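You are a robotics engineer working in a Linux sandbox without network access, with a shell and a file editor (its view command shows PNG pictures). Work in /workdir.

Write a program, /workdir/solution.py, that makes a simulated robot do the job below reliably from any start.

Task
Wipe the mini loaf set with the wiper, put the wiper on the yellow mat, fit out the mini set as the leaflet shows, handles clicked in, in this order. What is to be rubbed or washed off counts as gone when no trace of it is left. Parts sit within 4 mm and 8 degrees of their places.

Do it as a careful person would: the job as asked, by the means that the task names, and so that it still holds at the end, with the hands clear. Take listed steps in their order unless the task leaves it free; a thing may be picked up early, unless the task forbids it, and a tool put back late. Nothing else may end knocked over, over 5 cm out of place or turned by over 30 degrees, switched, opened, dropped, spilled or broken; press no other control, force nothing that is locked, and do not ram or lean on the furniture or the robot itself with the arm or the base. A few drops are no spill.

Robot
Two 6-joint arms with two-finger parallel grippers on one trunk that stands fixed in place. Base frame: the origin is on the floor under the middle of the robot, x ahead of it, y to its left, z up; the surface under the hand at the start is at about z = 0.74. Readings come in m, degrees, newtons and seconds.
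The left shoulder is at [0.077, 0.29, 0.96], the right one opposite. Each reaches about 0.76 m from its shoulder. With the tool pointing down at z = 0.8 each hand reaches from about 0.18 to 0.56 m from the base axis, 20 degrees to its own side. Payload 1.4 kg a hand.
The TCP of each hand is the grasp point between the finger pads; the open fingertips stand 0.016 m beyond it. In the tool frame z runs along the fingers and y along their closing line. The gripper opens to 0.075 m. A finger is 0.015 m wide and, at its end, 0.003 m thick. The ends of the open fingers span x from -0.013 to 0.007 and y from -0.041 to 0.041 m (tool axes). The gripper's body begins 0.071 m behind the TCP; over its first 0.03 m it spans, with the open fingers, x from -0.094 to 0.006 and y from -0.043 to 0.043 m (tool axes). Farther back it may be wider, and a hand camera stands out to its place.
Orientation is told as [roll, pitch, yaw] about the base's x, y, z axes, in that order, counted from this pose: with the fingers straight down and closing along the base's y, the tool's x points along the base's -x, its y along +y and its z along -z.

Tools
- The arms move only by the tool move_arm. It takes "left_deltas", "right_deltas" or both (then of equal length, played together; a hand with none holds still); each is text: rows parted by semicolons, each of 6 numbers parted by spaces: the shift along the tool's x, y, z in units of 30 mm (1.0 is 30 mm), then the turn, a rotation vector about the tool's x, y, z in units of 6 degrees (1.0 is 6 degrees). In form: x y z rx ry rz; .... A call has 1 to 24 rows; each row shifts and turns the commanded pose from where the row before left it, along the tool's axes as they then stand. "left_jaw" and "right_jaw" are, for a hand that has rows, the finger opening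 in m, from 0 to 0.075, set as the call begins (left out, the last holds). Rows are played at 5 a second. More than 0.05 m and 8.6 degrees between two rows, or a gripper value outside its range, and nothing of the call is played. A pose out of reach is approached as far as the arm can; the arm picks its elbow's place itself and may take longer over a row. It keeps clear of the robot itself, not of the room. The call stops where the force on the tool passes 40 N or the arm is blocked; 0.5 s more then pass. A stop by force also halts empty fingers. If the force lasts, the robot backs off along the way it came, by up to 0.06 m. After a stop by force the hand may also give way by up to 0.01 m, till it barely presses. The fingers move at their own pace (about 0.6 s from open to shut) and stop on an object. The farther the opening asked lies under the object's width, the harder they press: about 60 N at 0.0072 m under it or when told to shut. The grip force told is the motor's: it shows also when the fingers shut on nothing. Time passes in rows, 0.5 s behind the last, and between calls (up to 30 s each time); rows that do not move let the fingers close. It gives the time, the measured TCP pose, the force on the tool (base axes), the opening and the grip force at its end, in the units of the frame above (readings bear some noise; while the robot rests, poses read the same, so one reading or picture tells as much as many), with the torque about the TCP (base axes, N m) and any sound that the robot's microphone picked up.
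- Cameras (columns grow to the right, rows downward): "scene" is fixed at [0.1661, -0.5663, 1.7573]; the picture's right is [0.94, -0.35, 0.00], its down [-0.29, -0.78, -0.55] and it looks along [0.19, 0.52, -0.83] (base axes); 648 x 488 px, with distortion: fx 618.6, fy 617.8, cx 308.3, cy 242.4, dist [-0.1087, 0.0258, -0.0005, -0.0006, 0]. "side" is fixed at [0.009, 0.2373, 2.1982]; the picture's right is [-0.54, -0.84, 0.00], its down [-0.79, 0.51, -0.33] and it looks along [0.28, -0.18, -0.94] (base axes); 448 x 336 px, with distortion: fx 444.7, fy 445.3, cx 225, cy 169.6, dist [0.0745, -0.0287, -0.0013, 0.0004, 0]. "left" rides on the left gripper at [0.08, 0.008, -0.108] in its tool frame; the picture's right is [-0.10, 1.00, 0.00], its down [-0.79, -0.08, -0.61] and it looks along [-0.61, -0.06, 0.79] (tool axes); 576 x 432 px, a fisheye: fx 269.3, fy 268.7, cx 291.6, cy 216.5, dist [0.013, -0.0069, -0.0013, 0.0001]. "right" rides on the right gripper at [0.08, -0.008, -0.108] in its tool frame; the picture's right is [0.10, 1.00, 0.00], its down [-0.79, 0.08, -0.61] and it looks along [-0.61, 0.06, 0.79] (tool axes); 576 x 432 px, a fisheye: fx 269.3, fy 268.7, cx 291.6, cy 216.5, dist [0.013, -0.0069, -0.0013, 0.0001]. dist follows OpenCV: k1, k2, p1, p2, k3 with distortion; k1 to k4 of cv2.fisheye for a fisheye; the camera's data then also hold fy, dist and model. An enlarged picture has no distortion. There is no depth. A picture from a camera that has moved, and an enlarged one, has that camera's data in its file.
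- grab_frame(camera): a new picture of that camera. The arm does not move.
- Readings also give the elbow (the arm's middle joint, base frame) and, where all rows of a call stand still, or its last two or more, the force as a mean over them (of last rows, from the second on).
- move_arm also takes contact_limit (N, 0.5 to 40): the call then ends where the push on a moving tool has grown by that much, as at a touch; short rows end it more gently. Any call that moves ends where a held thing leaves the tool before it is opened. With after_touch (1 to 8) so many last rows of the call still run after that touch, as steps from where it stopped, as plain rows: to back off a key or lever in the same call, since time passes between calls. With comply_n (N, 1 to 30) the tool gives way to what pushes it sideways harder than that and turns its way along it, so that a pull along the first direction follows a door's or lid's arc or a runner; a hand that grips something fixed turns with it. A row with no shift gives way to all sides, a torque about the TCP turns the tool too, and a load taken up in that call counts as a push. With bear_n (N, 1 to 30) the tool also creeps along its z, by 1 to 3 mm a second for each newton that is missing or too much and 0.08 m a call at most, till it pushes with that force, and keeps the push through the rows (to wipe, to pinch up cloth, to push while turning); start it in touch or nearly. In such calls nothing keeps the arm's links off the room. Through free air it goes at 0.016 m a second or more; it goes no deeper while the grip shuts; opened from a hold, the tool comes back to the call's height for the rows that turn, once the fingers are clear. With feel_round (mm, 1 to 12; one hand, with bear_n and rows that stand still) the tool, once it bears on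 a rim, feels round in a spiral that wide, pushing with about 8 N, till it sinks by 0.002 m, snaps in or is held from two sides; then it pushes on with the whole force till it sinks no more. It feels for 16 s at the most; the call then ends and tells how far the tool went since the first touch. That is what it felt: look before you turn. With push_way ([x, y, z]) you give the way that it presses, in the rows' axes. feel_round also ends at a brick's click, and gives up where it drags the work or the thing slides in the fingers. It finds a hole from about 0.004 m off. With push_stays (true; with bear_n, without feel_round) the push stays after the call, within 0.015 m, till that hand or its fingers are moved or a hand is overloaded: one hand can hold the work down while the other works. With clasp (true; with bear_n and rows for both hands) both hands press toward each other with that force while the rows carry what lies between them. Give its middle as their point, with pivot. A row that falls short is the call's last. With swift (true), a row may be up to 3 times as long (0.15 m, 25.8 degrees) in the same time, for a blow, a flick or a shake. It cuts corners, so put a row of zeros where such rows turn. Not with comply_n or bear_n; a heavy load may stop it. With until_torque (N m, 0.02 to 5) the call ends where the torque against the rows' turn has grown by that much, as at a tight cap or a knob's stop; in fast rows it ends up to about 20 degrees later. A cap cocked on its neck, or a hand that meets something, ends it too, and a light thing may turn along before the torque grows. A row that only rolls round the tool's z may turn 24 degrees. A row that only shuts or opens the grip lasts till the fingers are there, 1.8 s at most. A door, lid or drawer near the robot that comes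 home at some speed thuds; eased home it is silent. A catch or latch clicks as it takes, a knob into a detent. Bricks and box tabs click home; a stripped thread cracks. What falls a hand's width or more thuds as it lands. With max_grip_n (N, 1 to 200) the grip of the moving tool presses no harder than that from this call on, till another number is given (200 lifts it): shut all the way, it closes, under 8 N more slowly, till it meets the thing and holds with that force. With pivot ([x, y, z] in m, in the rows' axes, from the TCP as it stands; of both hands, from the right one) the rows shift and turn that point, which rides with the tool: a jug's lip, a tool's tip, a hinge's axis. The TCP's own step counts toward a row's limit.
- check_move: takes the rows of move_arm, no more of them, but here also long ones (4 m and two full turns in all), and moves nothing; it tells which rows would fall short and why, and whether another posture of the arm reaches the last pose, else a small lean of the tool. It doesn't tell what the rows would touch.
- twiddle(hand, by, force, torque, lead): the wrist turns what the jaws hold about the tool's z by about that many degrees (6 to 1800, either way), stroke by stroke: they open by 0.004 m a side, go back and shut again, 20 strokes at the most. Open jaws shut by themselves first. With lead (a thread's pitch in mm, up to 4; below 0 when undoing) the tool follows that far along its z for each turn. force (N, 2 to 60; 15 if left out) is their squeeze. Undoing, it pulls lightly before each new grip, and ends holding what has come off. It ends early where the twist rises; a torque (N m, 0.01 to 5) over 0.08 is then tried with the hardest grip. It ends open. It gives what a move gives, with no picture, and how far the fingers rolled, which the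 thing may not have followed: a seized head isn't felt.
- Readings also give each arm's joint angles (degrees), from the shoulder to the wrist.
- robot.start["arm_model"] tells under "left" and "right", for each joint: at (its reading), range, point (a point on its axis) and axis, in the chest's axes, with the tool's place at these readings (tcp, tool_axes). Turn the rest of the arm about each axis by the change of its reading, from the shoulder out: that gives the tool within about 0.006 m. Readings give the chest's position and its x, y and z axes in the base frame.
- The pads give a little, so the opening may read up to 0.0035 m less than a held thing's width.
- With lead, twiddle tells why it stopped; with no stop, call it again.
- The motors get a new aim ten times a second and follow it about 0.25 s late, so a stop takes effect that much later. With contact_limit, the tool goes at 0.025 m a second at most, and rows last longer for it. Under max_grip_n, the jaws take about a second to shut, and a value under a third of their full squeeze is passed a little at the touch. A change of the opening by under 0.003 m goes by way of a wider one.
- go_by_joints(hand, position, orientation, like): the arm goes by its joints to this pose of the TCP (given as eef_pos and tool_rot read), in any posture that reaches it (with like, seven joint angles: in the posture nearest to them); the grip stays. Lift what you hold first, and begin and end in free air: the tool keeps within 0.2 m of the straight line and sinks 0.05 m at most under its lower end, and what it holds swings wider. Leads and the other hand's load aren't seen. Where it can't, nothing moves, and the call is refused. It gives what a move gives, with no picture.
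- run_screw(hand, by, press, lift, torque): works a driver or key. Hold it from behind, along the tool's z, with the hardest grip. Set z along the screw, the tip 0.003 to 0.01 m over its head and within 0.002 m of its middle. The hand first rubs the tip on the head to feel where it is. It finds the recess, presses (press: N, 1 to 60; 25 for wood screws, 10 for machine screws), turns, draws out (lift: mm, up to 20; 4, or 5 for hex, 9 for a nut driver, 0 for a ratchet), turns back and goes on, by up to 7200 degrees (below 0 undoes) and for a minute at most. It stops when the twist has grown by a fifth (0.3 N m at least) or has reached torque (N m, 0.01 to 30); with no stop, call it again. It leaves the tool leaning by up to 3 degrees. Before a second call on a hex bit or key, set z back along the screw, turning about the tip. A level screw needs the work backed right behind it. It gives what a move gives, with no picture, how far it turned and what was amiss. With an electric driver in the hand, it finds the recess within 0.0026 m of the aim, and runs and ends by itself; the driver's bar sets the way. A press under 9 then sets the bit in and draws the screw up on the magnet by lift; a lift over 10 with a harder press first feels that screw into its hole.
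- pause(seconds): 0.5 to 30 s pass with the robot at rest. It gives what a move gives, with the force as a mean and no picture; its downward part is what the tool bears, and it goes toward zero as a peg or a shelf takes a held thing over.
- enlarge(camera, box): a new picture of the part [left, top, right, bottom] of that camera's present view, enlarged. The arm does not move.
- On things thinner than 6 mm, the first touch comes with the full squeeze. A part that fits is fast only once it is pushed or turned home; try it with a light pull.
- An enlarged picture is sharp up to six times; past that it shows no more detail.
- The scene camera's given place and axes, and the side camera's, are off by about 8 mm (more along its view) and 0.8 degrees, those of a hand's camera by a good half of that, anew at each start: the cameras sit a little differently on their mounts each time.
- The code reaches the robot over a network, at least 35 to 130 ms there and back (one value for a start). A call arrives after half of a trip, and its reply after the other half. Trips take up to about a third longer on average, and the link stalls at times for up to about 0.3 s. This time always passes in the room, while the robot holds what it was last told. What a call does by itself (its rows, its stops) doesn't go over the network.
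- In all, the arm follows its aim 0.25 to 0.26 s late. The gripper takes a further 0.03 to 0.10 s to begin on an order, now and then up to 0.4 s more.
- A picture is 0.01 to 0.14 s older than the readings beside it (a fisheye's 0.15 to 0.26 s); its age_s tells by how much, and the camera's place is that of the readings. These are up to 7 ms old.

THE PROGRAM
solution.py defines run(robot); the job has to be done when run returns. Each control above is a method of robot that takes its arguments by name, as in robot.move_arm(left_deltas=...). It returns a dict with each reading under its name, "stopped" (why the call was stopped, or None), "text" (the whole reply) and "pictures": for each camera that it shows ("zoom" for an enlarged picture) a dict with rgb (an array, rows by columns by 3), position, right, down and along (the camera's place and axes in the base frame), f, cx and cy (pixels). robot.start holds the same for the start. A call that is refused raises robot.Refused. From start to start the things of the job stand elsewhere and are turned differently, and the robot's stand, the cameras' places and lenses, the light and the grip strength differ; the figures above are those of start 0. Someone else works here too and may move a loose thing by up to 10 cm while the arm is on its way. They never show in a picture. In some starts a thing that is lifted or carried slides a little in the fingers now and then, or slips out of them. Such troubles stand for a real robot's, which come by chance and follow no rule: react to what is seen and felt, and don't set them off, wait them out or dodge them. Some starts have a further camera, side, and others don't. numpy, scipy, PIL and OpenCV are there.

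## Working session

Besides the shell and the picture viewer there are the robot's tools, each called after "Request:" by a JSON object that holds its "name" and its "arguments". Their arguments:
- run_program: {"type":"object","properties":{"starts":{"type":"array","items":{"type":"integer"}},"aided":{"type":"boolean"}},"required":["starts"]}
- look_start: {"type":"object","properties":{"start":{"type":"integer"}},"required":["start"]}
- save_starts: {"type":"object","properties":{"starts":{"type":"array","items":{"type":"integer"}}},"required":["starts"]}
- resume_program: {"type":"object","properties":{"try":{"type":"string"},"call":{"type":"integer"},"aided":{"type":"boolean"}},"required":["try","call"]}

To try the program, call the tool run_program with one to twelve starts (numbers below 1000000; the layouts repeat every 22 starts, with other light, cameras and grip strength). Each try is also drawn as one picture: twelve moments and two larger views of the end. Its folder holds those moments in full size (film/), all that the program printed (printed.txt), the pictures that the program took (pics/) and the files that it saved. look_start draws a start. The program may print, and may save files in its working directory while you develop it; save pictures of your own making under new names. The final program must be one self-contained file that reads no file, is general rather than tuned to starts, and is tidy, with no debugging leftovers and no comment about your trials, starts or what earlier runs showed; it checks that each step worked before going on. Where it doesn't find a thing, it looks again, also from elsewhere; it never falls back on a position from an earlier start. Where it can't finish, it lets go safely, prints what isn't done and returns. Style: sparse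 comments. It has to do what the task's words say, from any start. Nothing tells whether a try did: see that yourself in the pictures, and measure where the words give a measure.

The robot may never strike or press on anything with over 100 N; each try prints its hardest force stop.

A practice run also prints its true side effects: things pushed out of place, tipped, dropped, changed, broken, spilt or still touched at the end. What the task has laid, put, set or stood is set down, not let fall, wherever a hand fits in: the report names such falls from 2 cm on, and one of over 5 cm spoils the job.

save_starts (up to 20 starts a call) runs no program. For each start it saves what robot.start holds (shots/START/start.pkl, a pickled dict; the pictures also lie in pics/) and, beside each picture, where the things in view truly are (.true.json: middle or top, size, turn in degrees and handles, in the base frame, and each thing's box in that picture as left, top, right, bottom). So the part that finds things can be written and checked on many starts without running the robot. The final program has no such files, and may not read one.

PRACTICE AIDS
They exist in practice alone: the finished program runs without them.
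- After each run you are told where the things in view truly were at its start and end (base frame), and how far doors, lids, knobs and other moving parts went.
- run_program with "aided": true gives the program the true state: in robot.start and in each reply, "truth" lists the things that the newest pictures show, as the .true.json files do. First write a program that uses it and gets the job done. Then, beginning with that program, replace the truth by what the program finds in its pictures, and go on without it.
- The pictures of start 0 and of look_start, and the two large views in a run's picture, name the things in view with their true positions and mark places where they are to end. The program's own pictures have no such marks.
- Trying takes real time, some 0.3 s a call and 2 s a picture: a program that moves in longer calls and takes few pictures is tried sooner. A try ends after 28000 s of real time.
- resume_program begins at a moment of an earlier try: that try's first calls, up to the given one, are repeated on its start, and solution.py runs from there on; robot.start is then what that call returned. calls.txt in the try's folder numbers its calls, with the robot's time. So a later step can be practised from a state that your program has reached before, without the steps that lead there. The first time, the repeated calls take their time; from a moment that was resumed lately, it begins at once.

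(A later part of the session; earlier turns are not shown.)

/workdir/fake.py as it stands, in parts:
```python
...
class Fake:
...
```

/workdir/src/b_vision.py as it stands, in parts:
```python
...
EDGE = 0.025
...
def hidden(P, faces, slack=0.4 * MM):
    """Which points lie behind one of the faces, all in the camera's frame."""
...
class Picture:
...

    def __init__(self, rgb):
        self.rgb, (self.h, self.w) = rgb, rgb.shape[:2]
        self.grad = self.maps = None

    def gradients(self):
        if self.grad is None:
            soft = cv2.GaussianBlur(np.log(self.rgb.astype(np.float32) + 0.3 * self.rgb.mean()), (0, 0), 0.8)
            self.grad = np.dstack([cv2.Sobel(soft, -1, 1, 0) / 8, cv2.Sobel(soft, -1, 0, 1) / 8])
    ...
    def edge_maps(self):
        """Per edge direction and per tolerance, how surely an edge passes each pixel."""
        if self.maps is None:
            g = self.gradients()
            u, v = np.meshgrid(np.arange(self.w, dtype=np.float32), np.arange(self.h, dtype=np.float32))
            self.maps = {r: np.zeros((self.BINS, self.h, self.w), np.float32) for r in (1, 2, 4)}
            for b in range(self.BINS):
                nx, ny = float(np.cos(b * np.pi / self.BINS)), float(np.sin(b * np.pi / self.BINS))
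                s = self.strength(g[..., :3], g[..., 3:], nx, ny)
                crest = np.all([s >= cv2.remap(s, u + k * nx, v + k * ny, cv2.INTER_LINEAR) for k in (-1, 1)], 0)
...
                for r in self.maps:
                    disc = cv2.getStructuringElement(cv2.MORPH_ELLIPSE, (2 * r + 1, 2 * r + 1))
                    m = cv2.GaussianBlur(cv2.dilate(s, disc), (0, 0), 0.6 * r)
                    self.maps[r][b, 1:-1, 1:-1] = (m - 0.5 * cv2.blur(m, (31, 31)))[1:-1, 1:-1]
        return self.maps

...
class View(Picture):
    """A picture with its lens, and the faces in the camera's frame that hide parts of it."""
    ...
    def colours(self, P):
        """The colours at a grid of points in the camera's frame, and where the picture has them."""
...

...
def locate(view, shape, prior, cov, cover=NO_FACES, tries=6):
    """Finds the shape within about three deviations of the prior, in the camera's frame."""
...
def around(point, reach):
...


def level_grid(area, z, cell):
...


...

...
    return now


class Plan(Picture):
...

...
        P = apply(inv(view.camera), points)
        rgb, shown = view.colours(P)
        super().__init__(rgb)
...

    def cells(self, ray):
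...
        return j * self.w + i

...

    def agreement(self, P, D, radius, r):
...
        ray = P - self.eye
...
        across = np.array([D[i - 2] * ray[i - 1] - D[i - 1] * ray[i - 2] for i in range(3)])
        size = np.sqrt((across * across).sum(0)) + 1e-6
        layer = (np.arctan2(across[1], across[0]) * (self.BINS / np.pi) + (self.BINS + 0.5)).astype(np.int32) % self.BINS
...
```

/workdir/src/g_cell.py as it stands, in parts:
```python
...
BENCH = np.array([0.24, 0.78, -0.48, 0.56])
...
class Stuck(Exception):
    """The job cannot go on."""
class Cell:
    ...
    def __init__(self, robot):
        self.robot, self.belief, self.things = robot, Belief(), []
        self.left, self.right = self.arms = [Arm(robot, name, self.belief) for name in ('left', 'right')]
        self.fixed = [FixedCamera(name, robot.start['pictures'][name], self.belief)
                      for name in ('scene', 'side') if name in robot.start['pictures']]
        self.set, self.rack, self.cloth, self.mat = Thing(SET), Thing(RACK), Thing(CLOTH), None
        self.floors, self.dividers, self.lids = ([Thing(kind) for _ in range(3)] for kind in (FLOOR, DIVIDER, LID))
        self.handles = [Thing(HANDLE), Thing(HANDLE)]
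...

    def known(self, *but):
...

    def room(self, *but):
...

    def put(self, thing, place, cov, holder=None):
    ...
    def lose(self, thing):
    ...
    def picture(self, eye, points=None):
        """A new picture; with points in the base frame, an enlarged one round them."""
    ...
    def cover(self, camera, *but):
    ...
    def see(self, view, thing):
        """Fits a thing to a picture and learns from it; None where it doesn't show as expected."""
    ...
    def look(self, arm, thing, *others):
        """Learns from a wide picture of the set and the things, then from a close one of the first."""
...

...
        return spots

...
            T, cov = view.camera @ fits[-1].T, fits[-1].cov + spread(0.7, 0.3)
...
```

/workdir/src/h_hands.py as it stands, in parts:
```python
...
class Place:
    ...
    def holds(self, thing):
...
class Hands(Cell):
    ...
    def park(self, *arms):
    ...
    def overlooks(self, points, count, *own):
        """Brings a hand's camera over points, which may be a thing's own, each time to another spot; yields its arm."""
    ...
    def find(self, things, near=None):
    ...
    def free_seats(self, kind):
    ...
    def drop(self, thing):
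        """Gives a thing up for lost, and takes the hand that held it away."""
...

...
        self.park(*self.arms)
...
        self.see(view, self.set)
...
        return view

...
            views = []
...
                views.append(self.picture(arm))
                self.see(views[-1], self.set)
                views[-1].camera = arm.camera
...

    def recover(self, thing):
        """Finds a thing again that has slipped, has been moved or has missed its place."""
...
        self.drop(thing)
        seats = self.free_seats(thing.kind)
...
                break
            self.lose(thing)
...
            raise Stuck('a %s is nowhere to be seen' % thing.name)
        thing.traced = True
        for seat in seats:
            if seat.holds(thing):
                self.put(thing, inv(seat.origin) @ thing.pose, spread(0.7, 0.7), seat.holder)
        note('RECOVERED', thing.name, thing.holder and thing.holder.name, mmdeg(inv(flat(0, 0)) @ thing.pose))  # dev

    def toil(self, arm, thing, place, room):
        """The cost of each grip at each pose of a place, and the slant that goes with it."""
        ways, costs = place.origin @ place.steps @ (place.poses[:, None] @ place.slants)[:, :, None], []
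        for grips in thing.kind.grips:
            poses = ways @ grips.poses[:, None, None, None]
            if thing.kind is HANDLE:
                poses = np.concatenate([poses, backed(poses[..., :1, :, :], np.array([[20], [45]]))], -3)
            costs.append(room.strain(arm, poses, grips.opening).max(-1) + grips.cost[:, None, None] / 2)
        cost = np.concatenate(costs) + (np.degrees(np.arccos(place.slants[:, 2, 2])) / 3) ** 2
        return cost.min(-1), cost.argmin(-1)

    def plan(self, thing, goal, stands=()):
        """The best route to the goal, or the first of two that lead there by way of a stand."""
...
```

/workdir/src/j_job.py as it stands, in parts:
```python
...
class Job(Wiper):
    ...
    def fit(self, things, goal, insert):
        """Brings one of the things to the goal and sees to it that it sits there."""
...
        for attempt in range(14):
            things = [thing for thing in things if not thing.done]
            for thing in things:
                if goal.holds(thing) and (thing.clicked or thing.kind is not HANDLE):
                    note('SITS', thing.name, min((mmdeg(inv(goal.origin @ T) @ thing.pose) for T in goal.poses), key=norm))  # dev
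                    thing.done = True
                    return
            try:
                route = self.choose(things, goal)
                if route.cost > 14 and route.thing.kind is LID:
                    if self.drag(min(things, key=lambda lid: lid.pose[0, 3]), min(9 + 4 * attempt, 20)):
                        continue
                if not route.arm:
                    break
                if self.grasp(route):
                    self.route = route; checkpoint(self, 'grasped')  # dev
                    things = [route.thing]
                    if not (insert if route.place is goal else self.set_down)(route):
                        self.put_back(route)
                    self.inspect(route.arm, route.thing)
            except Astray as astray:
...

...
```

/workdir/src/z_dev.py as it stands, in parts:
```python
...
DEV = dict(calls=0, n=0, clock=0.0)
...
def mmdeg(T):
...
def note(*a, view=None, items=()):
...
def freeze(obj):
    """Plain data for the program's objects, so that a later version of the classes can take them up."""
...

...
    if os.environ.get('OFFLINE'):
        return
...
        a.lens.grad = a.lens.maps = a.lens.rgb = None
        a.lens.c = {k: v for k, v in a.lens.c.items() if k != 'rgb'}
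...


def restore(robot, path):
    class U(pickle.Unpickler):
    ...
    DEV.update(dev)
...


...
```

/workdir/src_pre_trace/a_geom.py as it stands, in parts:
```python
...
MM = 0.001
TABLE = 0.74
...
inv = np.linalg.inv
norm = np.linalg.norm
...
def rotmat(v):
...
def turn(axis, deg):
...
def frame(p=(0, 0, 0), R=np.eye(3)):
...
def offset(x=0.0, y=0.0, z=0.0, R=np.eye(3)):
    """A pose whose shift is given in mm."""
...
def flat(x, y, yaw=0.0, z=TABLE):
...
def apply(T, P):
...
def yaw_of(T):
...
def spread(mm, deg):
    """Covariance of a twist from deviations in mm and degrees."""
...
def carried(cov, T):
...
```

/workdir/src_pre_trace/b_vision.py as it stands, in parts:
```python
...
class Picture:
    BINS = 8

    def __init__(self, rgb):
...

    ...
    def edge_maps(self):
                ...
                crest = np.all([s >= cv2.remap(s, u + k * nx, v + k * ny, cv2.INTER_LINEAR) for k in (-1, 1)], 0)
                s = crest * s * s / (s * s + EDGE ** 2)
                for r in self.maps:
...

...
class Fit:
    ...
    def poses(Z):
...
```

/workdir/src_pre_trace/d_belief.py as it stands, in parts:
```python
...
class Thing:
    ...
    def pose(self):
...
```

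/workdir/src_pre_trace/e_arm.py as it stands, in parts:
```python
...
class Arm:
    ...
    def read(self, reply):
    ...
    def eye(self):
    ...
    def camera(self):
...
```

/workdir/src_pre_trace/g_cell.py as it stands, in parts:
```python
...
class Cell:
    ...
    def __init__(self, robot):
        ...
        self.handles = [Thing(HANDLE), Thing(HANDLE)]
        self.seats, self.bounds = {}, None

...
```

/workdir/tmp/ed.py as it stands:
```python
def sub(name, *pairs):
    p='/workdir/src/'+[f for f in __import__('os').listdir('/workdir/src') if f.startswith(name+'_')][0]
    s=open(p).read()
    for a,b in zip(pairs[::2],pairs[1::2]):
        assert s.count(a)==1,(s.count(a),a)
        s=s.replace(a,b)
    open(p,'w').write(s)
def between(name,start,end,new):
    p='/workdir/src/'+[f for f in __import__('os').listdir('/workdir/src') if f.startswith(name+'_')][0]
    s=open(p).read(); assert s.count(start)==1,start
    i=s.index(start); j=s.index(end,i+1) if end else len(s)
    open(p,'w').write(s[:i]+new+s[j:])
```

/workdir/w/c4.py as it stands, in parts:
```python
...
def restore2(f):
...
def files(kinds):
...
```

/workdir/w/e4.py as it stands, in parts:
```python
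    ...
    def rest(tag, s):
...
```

View /workdir/tmp/m.png

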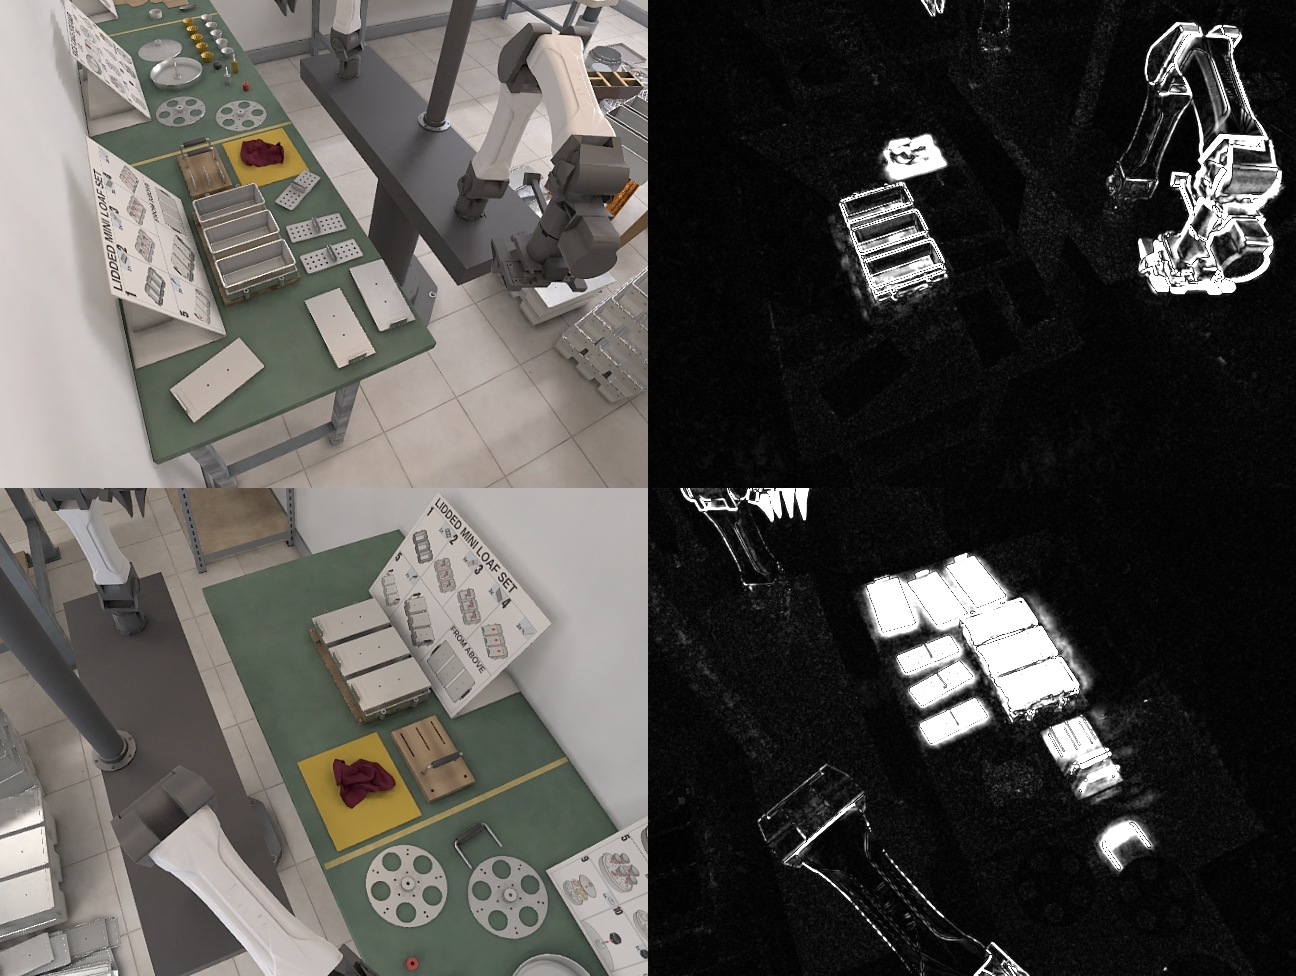

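```bash
cd /workdir && diff -rq src src_pre_trace; cat > tmp/e.py <<'EOF'
from ed import *
sub('b',"    BINS = 8\n","    BINS, FAINT = 8, EDGE\n","s = crest * s * s / (s * s + EDGE ** 2)","s = crest * s * s / (s * s + self.FAINT ** 2)")
between('b','class Plan(',None,'''def changes(before, now):
    """Turns a fixed camera's view into one that shows, from 0 to 1, what differs from an earlier one."""
    old, new = (np.log(cv2.GaussianBlur(view.rgb.astype(np.float32), (0, 0), 0.6) + 15) for view in (before, now))
    new, near = new - np.median(new - old, (0, 1)), np.ones((3, 3))
    beyond = norm(np.maximum(np.maximum(new - cv2.dilate(old, near), cv2.erode(old, near) - new), 0), axis=-1)
    now.rgb = cv2.GaussianBlur(cv2.dilate(beyond ** 2 / (beyond ** 2 + 0.15 ** 2), near), (0, 0), 1)
    return now


class Plan(Picture):
    """A view laid onto a level plane, for judging many poses at once. Points and directions come with their axes first."""
    FAINT = 2 * EDGE

    def __init__(self, view, area, cell):
        points = level_grid(area, TABLE + 0.025, cell)
        P = apply(inv(view.camera), points)
        rgb, shown = view.colours(P)
        super().__init__(rgb)
        hand = ndimage.binary_dilation(hidden(P[::4, ::4].reshape(-1, 3), view.cover).reshape(shown[::4, ::4].shape))
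        self.shown = (shown & (cv2.resize(hand.astype(np.uint8), (self.w, self.h)) == 0)).ravel()
        self.eye, self.cell = view.camera[:3, 3, None, None].astype(np.float32), cell
        self.corner = (points[0, 0] - view.camera[:3, 3]).tolist()

    def cells(self, ray):
        scale = self.corner[2] / np.minimum(ray[2], -0.01)
        i, j = (((ray[k] * scale - self.corner[k]) / self.cell + 0.5).astype(np.int32).clip(0, n - 1)
                for k, n in enumerate((self.w, self.h)))
        return j * self.w + i

    def mean(self, P):
        return self.rgb.ravel()[self.cells(P - self.eye)].mean(-1)

    def agreement(self, P, D, radius, r):
        """How much of an outline meets edges; the flatter it is seen, the more of them are one and the same."""
        ray = P - self.eye
        ray /= np.sqrt((ray * ray).sum(0))
        across = np.array([D[i - 2] * ray[i - 1] - D[i - 1] * ray[i - 2] for i in range(3)])
        size = np.sqrt((across * across).sum(0)) + 1e-6
        layer = (np.arctan2(across[1], across[0]) * (self.BINS / np.pi) + (self.BINS + 0.5)).astype(np.int32) % self.BINS
        at = self.cells(P - self.eye + across * (radius / size))
        met = self.edge_maps()[r].ravel()[layer * self.shown.size + at] * self.shown[at] * size
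        u, v = ray[0] - ray[0].mean(-1, keepdims=True), ray[1] - ray[1].mean(-1, keepdims=True)
        uu, vv, uv = (u * u).mean(-1), (v * v).mean(-1), (u * v).mean(-1)
        return met.mean(-1) * np.minimum(1, 0.45 + 2.5 * np.sqrt(np.abs(uu * vv - uv * uv)) / (uu + vv + 1e-12))


def landings(views, change, kind, last, spot, room, keep=8, count=50000):
    """Likely poses of a thing that fell from its last pose and now lies near a spot, level or aslant."""
    rng, shape, area = np.random.default_rng(0), kind.shape, around(spot, 0.2)
    centre = frame(shape.P.mean(0))
    use = rng.permutation(np.flatnonzero(~np.isin(shape.tag, ('tip', 'corner', 'end', 'hole'))))[:64]
    P, D, radius = (v[use].astype(np.float32) for v in (apply(inv(centre), shape.P), shape.D, shape.radius))
    rims, heights = apply(inv(centre), shape.rims()[::2]), room.heights(level_grid(area, 0.0, MM))
    lever, extent = norm(rims, axis=1).max(), np.diag(P.var(0) / P.var(0).max())
    plans, changed = {cell: [Plan(view, area, cell * MM) for view in views] for cell in (1.6, 0.8)}, Plan(change, area, 2 * MM)

    def rested(T, thinned):
        ground = ndimage.minimum_filter(heights, thinned)
        for part in np.array_split(T, len(T) // 3000 + 1):
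            at = apply(part.astype(np.float32), rims)
            i = ((at[..., :2] - area[::2]) / MM).astype(int).clip(0, min(ground.shape) - 1)
            part[:, 2, 3] += (ground[i[..., 1], i[..., 0]] - at[..., 2]).max(1)
        return T

    def worth(T, cell, r, n=64):
        values = []
        for part in np.array_split(np.moveaxis(T[:, :3], 1, 0).astype(np.float32), len(T) // 500 + 1, 1):
            at, along = part[..., :3] @ P[:n].T + part[..., 3:], part[..., :3] @ D[:n].T
            values.append(np.mean([plan.agreement(at, along, radius[:n], r) for plan in plans[cell]], 0) + 0.4 * changed.mean(at))
        return np.concatenate(values)

    def best(T, values, n):
        T = T[np.argsort(-values)[:12 * n]]
        R, alive, chosen = T[:, :3, :3], np.ones(len(T), bool), []
        marks = np.c_[T[:, :3, 3], lever / 2 * (R @ extent @ np.swapaxes(R, 1, 2)).reshape(-1, 9)]
        while alive.any() and len(chosen) < n:
            chosen.append(alive.argmax())
            alive &= norm(marks - marks[chosen[-1]], axis=1) > 9 * MM
        return T[chosen]

    starts = []
    for mm, yaw, tilt, thinned in ((16, 12, 0, 2), (40, 200, 0, 2), (16, 15, 15, 2), (16, 25, 25, 9), (25, 200, 12, 2),
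                                   (25, 200, 12, 9), (20, 200, 45, 9)):
        x, y, a, b, c = rng.standard_normal((5, count)) * np.array([[mm], [mm], [yaw], [tilt], [tilt]])
        R = turn('z', yaw_of(last) + a) @ turn('x', b) @ turn('y', c) @ kind.rest[:3, :3]
        starts.append(rested(frame(spot) @ offset(x, y, 0, R), thinned))
    shift, angle = rng.standard_normal((2, count, 3))
    starts.append(rested(frame(spot + 12 * MM * shift, last[:3, :3] @ rotmat(0.4 * angle)), 9))
    T = np.concatenate(starts)
    T = best(T, worth(T, 1.6, 4, 32), 800)
    for cell, r, jump, n in ((1.6, 4, 4, 800), (1.6, 4, 3, 500), (1.6, 2, 2.5, 300), (1.6, 2, 2, 200), (0.8, 2, 1.5, 120),
                             (0.8, 2, 1.2, 80), (0.8, 2, 1, 50), (0.8, 1, 0.7, 30), (0.8, 1, 0.5, keep)):
        shift, angle = rng.standard_normal((2, len(T) * 48, 3)) * jump * MM
        shift[::48] = angle[::48] = 0
        T = frame(shift) @ np.repeat(T, 48, 0) @ frame(R=rotmat(1.4 * angle / lever))
        values = worth(T, cell, r).reshape(-1, 48)
        T = best(T[48 * np.arange(len(values)) + values.argmax(1)], values.max(1), n)
    return T @ inv(centre)
''')
between('g','    def trace(',None,'''    def leads(self, change, point):
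        """Spots near a point where a picture has changed most, and the point itself."""
        ground = level_grid(around(point, 0.3), 0.0, 5 * MM)
        ground[..., 2] = np.minimum(self.room().heights(ground), TABLE + 0.045) + 8 * MM
        amount, shown = change.colours(apply(inv(change.camera), ground))
        away, spots = norm(ground[..., :2] - point[:2], axis=-1), []
        weight = ndimage.gaussian_filter(amount * shown * (ground[..., 0] > BENCH[0]), 4) * np.exp(-away / 0.3)
        while len(spots) < 2 and weight.max() > 0.05:
            spots.append(ground.reshape(-1, 3)[weight.argmax()])
            weight *= norm((ground - spots[-1])[..., :2], axis=-1) > 0.065
        if all(norm((spot - point)[:2]) > 0.04 for spot in spots):
            spots.append(ground.reshape(-1, 3)[away.argmin()])
        return spots

    def weigh(self, views, change, kind, T):
        """Fits a guessed pose to pictures; gives the share of edges met, how new the place looks, and the pose."""
        cov, fits = carried(spread(2.5, 3), frame(kind.shape.P.mean(0))), []
        for view in views * 2:
            fits.append(locate(view, kind.shape, inv(view.camera) @ T, cov, self.cover(view.camera), 2))
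            T, cov = view.camera @ fits[-1].T, fits[-1].cov + spread(0.7, 0.3)
        fits, P = fits[len(views):], apply(T, kind.shape.P)
        twin = any(other.kind is kind and norm(other.points().mean(0) - P.mean(0)) < 0.006 for other in self.known())
        score = sum(fit.score * fit.count for fit in fits) / (sum(fit.count for fit in fits) + 15)
        return 0 if twin else score, change.colours(apply(inv(change.camera), P)[None])[0].mean(), T
''')
sub('g',"self.seats, self.bounds = {}, None","self.seats, self.bounds, self.before = {}, None, None")
between('h','    def recover(','    def toil(','''    def scene(self):
        self.park(*self.arms)
        view = self.picture(self.fixed[0])
        self.see(view, self.set)
        view.camera = view.eye.camera
        return view

    def trace(self, thing, last):
        """Poses that a thing may have come to from its last one, the likeliest first."""
        kind, change, found = thing.kind, changes(self.before, self.scene()), []
        for spot in self.leads(change, apply(last, kind.shape.P.mean(0))):
            views = []
            for arm in self.overlooks(level_grid(around(spot, 0.05), spot[2], 0.02).reshape(-1, 3), 3):
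                views.append(self.picture(arm))
                self.see(views[-1], self.set)
                views[-1].camera = arm.camera
            keep_case(self, thing, last, spot, change, views)  # dev
            guesses = [(0.2 * (seat.depth > 0), seat.origin @ seat.poses[0]) for seat in self.free_seats(kind)] + [(0, last)]
            guesses = [(favour, T) for favour, T in guesses if norm((T[:3, 3] - spot)[:2]) < 0.1]
            for favour, T in guesses + [(0, T) for T in landings(views, change, kind, last, spot, self.room())]:
                score, new, T = self.weigh(views, change, kind, T)
                note('trace', spot * 1000, '%.2f %.2f %.1f' % (score, new, favour), mmdeg(inv(flat(0, 0)) @ T).round(1))  # dev
                if score > kind.least - 0.1:
                    found.append((score + 0.4 * new + favour, T))
        return [T for _, T in sorted(found, key=lambda pair: -pair[0])]

    def recover(self, thing):
        """Finds a thing again that has slipped, has been moved or has missed its place."""
        last = thing.pose
        self.drop(thing)
        seats = self.free_seats(thing.kind)
        for T in self.trace(thing, last)[:3]:
            self.put(thing, T, carried(spread(1.5, 1.5), frame(thing.shape.P.mean(0))))
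            if any(self.look(arm, thing) for arm in self.overlooks(thing.points(), 2, thing)):
                break
            self.lose(thing)
        if thing.place is None and not self.find([thing], last[:3, 3]):
            raise Stuck('a %s is nowhere to be seen' % thing.name)
        thing.traced = True
        for seat in seats:
            if seat.holds(thing):
                self.put(thing, inv(seat.origin) @ thing.pose, spread(0.7, 0.7), seat.holder)
        note('RECOVERED', thing.name, thing.holder and thing.holder.name, mmdeg(inv(flat(0, 0)) @ thing.pose))  # dev

''')
sub('j','''        """Brings one of the things to the goal and sees to it that it sits there."""
''','''        """Brings one of the things to the goal and sees to it that it sits there."""
        self.before = self.scene()
''')
s=open('src/z_dev.py').read()
s=s.replace("def restore(robot, path):",'''def keep_case(job, thing, last, spot, change, views):
    if os.environ.get('OFFLINE'):
        return
    for v in views + [change, job.before]:
        v.grad = v.maps = None
    for a in job.arms + job.fixed:
        a.lens.grad = a.lens.maps = a.lens.rgb = None
        a.lens.c = {k: v for k, v in a.lens.c.items() if k != 'rgb'}
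    open('case%d.pkl' % DEV['calls'], 'wb').write(freeze((job, thing, last, spot, change, views, job.robot.truth)))
    note('CASE', thing.name, spot * 1000)


def restore(robot, path):''')
open('src/z_dev.py','w').write(s)
EOF
./py tmp/e.py; cat > w/c8.py <<'EOF'
from w.c4 import *
import copy
good=n=0
for f in files(sys.argv[1])[::int(sys.argv[2])]:
    job,thing,views,true=restore2(f); t=time.time()
    change=View(Fake(0).start['pictures']['scene']); change.camera=change.told; change.rgb=np.zeros((change.h,change.w),np.float32)
    kind,last=thing.kind,job.last; spot=job.leads(change,apply(last,kind.shape.P.mean(0)))[0]
    guesses = [(0.2 * (seat.depth > 0), seat.origin @ seat.poses[0]) for seat in job.free_seats(kind)] + [(0, last)]
    guesses = [(favour, T) for favour, T in guesses if norm((T[:3, 3] - spot)[:2]) < 0.1]
    found=[]
    for favour, T in guesses + [(0, T) for T in landings(views[:3], change, kind, last, spot, job.room())]:
        score,new,T=job.weigh(views[:3],change,kind,T)
        if score>kind.least-0.1: found.append((score+favour,near(thing,T,true),T))
    found.sort(key=lambda p:-p[0]); n+=1; good+=bool(found and found[0][1])
    print(os.path.basename(f),'tilt',true[2],' '.join('%s%.2f'%('X' if h else '.',s) for s,h,_ in found[:6]),(apply(found[0][2],[0,0,CENTRE[thing.name]])*1000-true[0]).round() if found else '','%.0fs'%(time.time()-t),flush=True)
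print(good,'of',n)
EOF
(timeout 560 ./py w/c8.py lid 3 > tmp/h.txt 2>&1 &); timeout 560 ./py w/c8.py floor 2 > tmp/d.txt 2>&1; sleep 20; cat tmp/d.txt tmp/h.txt
```

```text
Files src/b_vision.py and src_pre_trace/b_vision.py differ
floor_23_42.pkl tilt 0.0 X0.78 X0.78 X0.78 X0.78 .0.56 .0.56 [ 0. -0. -0.] 23s
floor_24_158.pkl tilt 0.0 X0.53 X0.53 X0.52 X0.52 X0.52 [-1.  0.  1.] 29s
floor_24_92.pkl tilt 0.0 X0.70 X0.69 X0.69 .0.50 [-1.  1.  1.] 23s
floor_28_67.pkl tilt 0.0 X0.80 X0.80 X0.71 [ 0. -0.  1.] 24s
floor_29_47.pkl tilt 0.0 X0.83 X0.83 X0.83 [0. 1. 1.] 24s
floor_33_65.pkl tilt 0.0 X0.88 X0.88 X0.87 .0.64 .0.63 .0.48 [0. 1. 0.] 20s
floor_35_44.pkl tilt 4.0 X0.77 X0.77 X0.77 X0.77 X0.77 [ 1.  1. -0.] 28s
floor_36_43.pkl tilt 0.0 X0.76 X0.76 X0.76 X0.76 .0.55 .0.54 [-0. -1.  0.] 27s
floor_37_43.pkl tilt 0.0 X0.88 X0.88 X0.88 X0.88 X0.87 .0.65 [-1.  1. -1.] 26s
floor_39_48.pkl tilt 0.0 X0.87 X0.87 X0.87 [1. 0. 1.] 27s
floor_40_45.pkl tilt 26.0 X0.80 X0.80 [ 0. -0.  0.] 31s
11 of 11
lid_23_307.pkl tilt 19.0 X0.87 X0.87 X0.87 X0.62 X0.62 .0.47 [-0. -2. -1.] 22s
lid_23_567.pkl tilt 6.0 X0.86 X0.86 X0.86 X0.86 X0.66 X0.65 [ 2. -0.  1.] 21s
lid_23_821.pkl tilt 4.0 X0.88 X0.88 X0.88 X0.88 X0.57 X0.57 [-2. -1. -1.] 25s
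lid_26_208.pkl tilt 0.0 X0.82 X0.82 X0.82 X0.82 X0.62 [1. 1. 0.] 21s
lid_26_388.pkl tilt 0.0 X0.81 X0.81 X0.81 X0.81 X0.62 X0.60 [-1.  1.  1.] 23s
lid_28_350.pkl tilt 0.0 X0.82 X0.82 X0.64 X0.63 .0.47 [1. 0. 0.] 20s
lid_29_640.pkl tilt 0.0 X0.83 X0.83 X0.83 X0.83 .0.46 [-1. -0. -0.] 23s
lid_33_218.pkl tilt 0.0 X0.89 X0.89 X0.89 X0.68 X0.67 X0.61 [ 0.  2. -0.] 26s
lid_35_467.pkl tilt 0.0 X0.80 X0.80 X0.80 X0.55 [-3. -0.  0.] 27s
lid_36_404.pkl tilt 6.0 X0.81 X0.81 X0.61 X0.61 [-1.  0. -0.] 28s
lid_37_366.pkl tilt 0.0 X0.80 X0.80 X0.80 X0.61 [-1.  2.  0.] 28s
lid_39_423.pkl tilt 0.0 X0.82 X0.82 X0.82 [ 0. -2.  0.] 23s
```

```bash
cd /workdir; ls; wc -l src/*; cat mk py lg
```

```text
__pycache__
dev.py
ed.py
fake.py
lg
mk
mont.py
old
pics
py
runs
shots
solution.py
src
src_pre_trace
src_run020
src_run021
src_run023
start0
tmp
w
   128 src/a_geom.py
   405 src/b_vision.py
   165 src/c_shapes.py
    90 src/d_belief.py
   237 src/e_arm.py
    74 src/f_kinds.py
   191 src/g_cell.py
   371 src/h_hands.py
   174 src/i_wipe.py
   253 src/j_job.py
    14 src/k_run.py
   165 src/z_dev.py
  2267 total
#!/bin/bash
cd /workdir
if [ "$1" = final ]; then cat src/[a-y]_*.py | grep -v '# dev$' > solution.py; else cat src/[a-z]_*.py "$@" > solution.py; fi
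python3 -m py_compile solution.py && wc -l solution.py
#!/bin/bash
cd /workdir; PYTHONPATH=/workdir:$PYTHONPATH exec python3 "$@"
#!/bin/bash
# lg RUN START [from-pattern] : the log without routine lines
f=$(ls -d /workdir/runs/$(printf %03d $1)_start$2)/log.txt
sed -n "/${3:-^}/,\$p" $f | grep -vE '^ +(File|~|\^)|^    [a-z(]|^$' | grep -vE "${HIDE:-zzzz}" | cut -c1-${W:-170}
```

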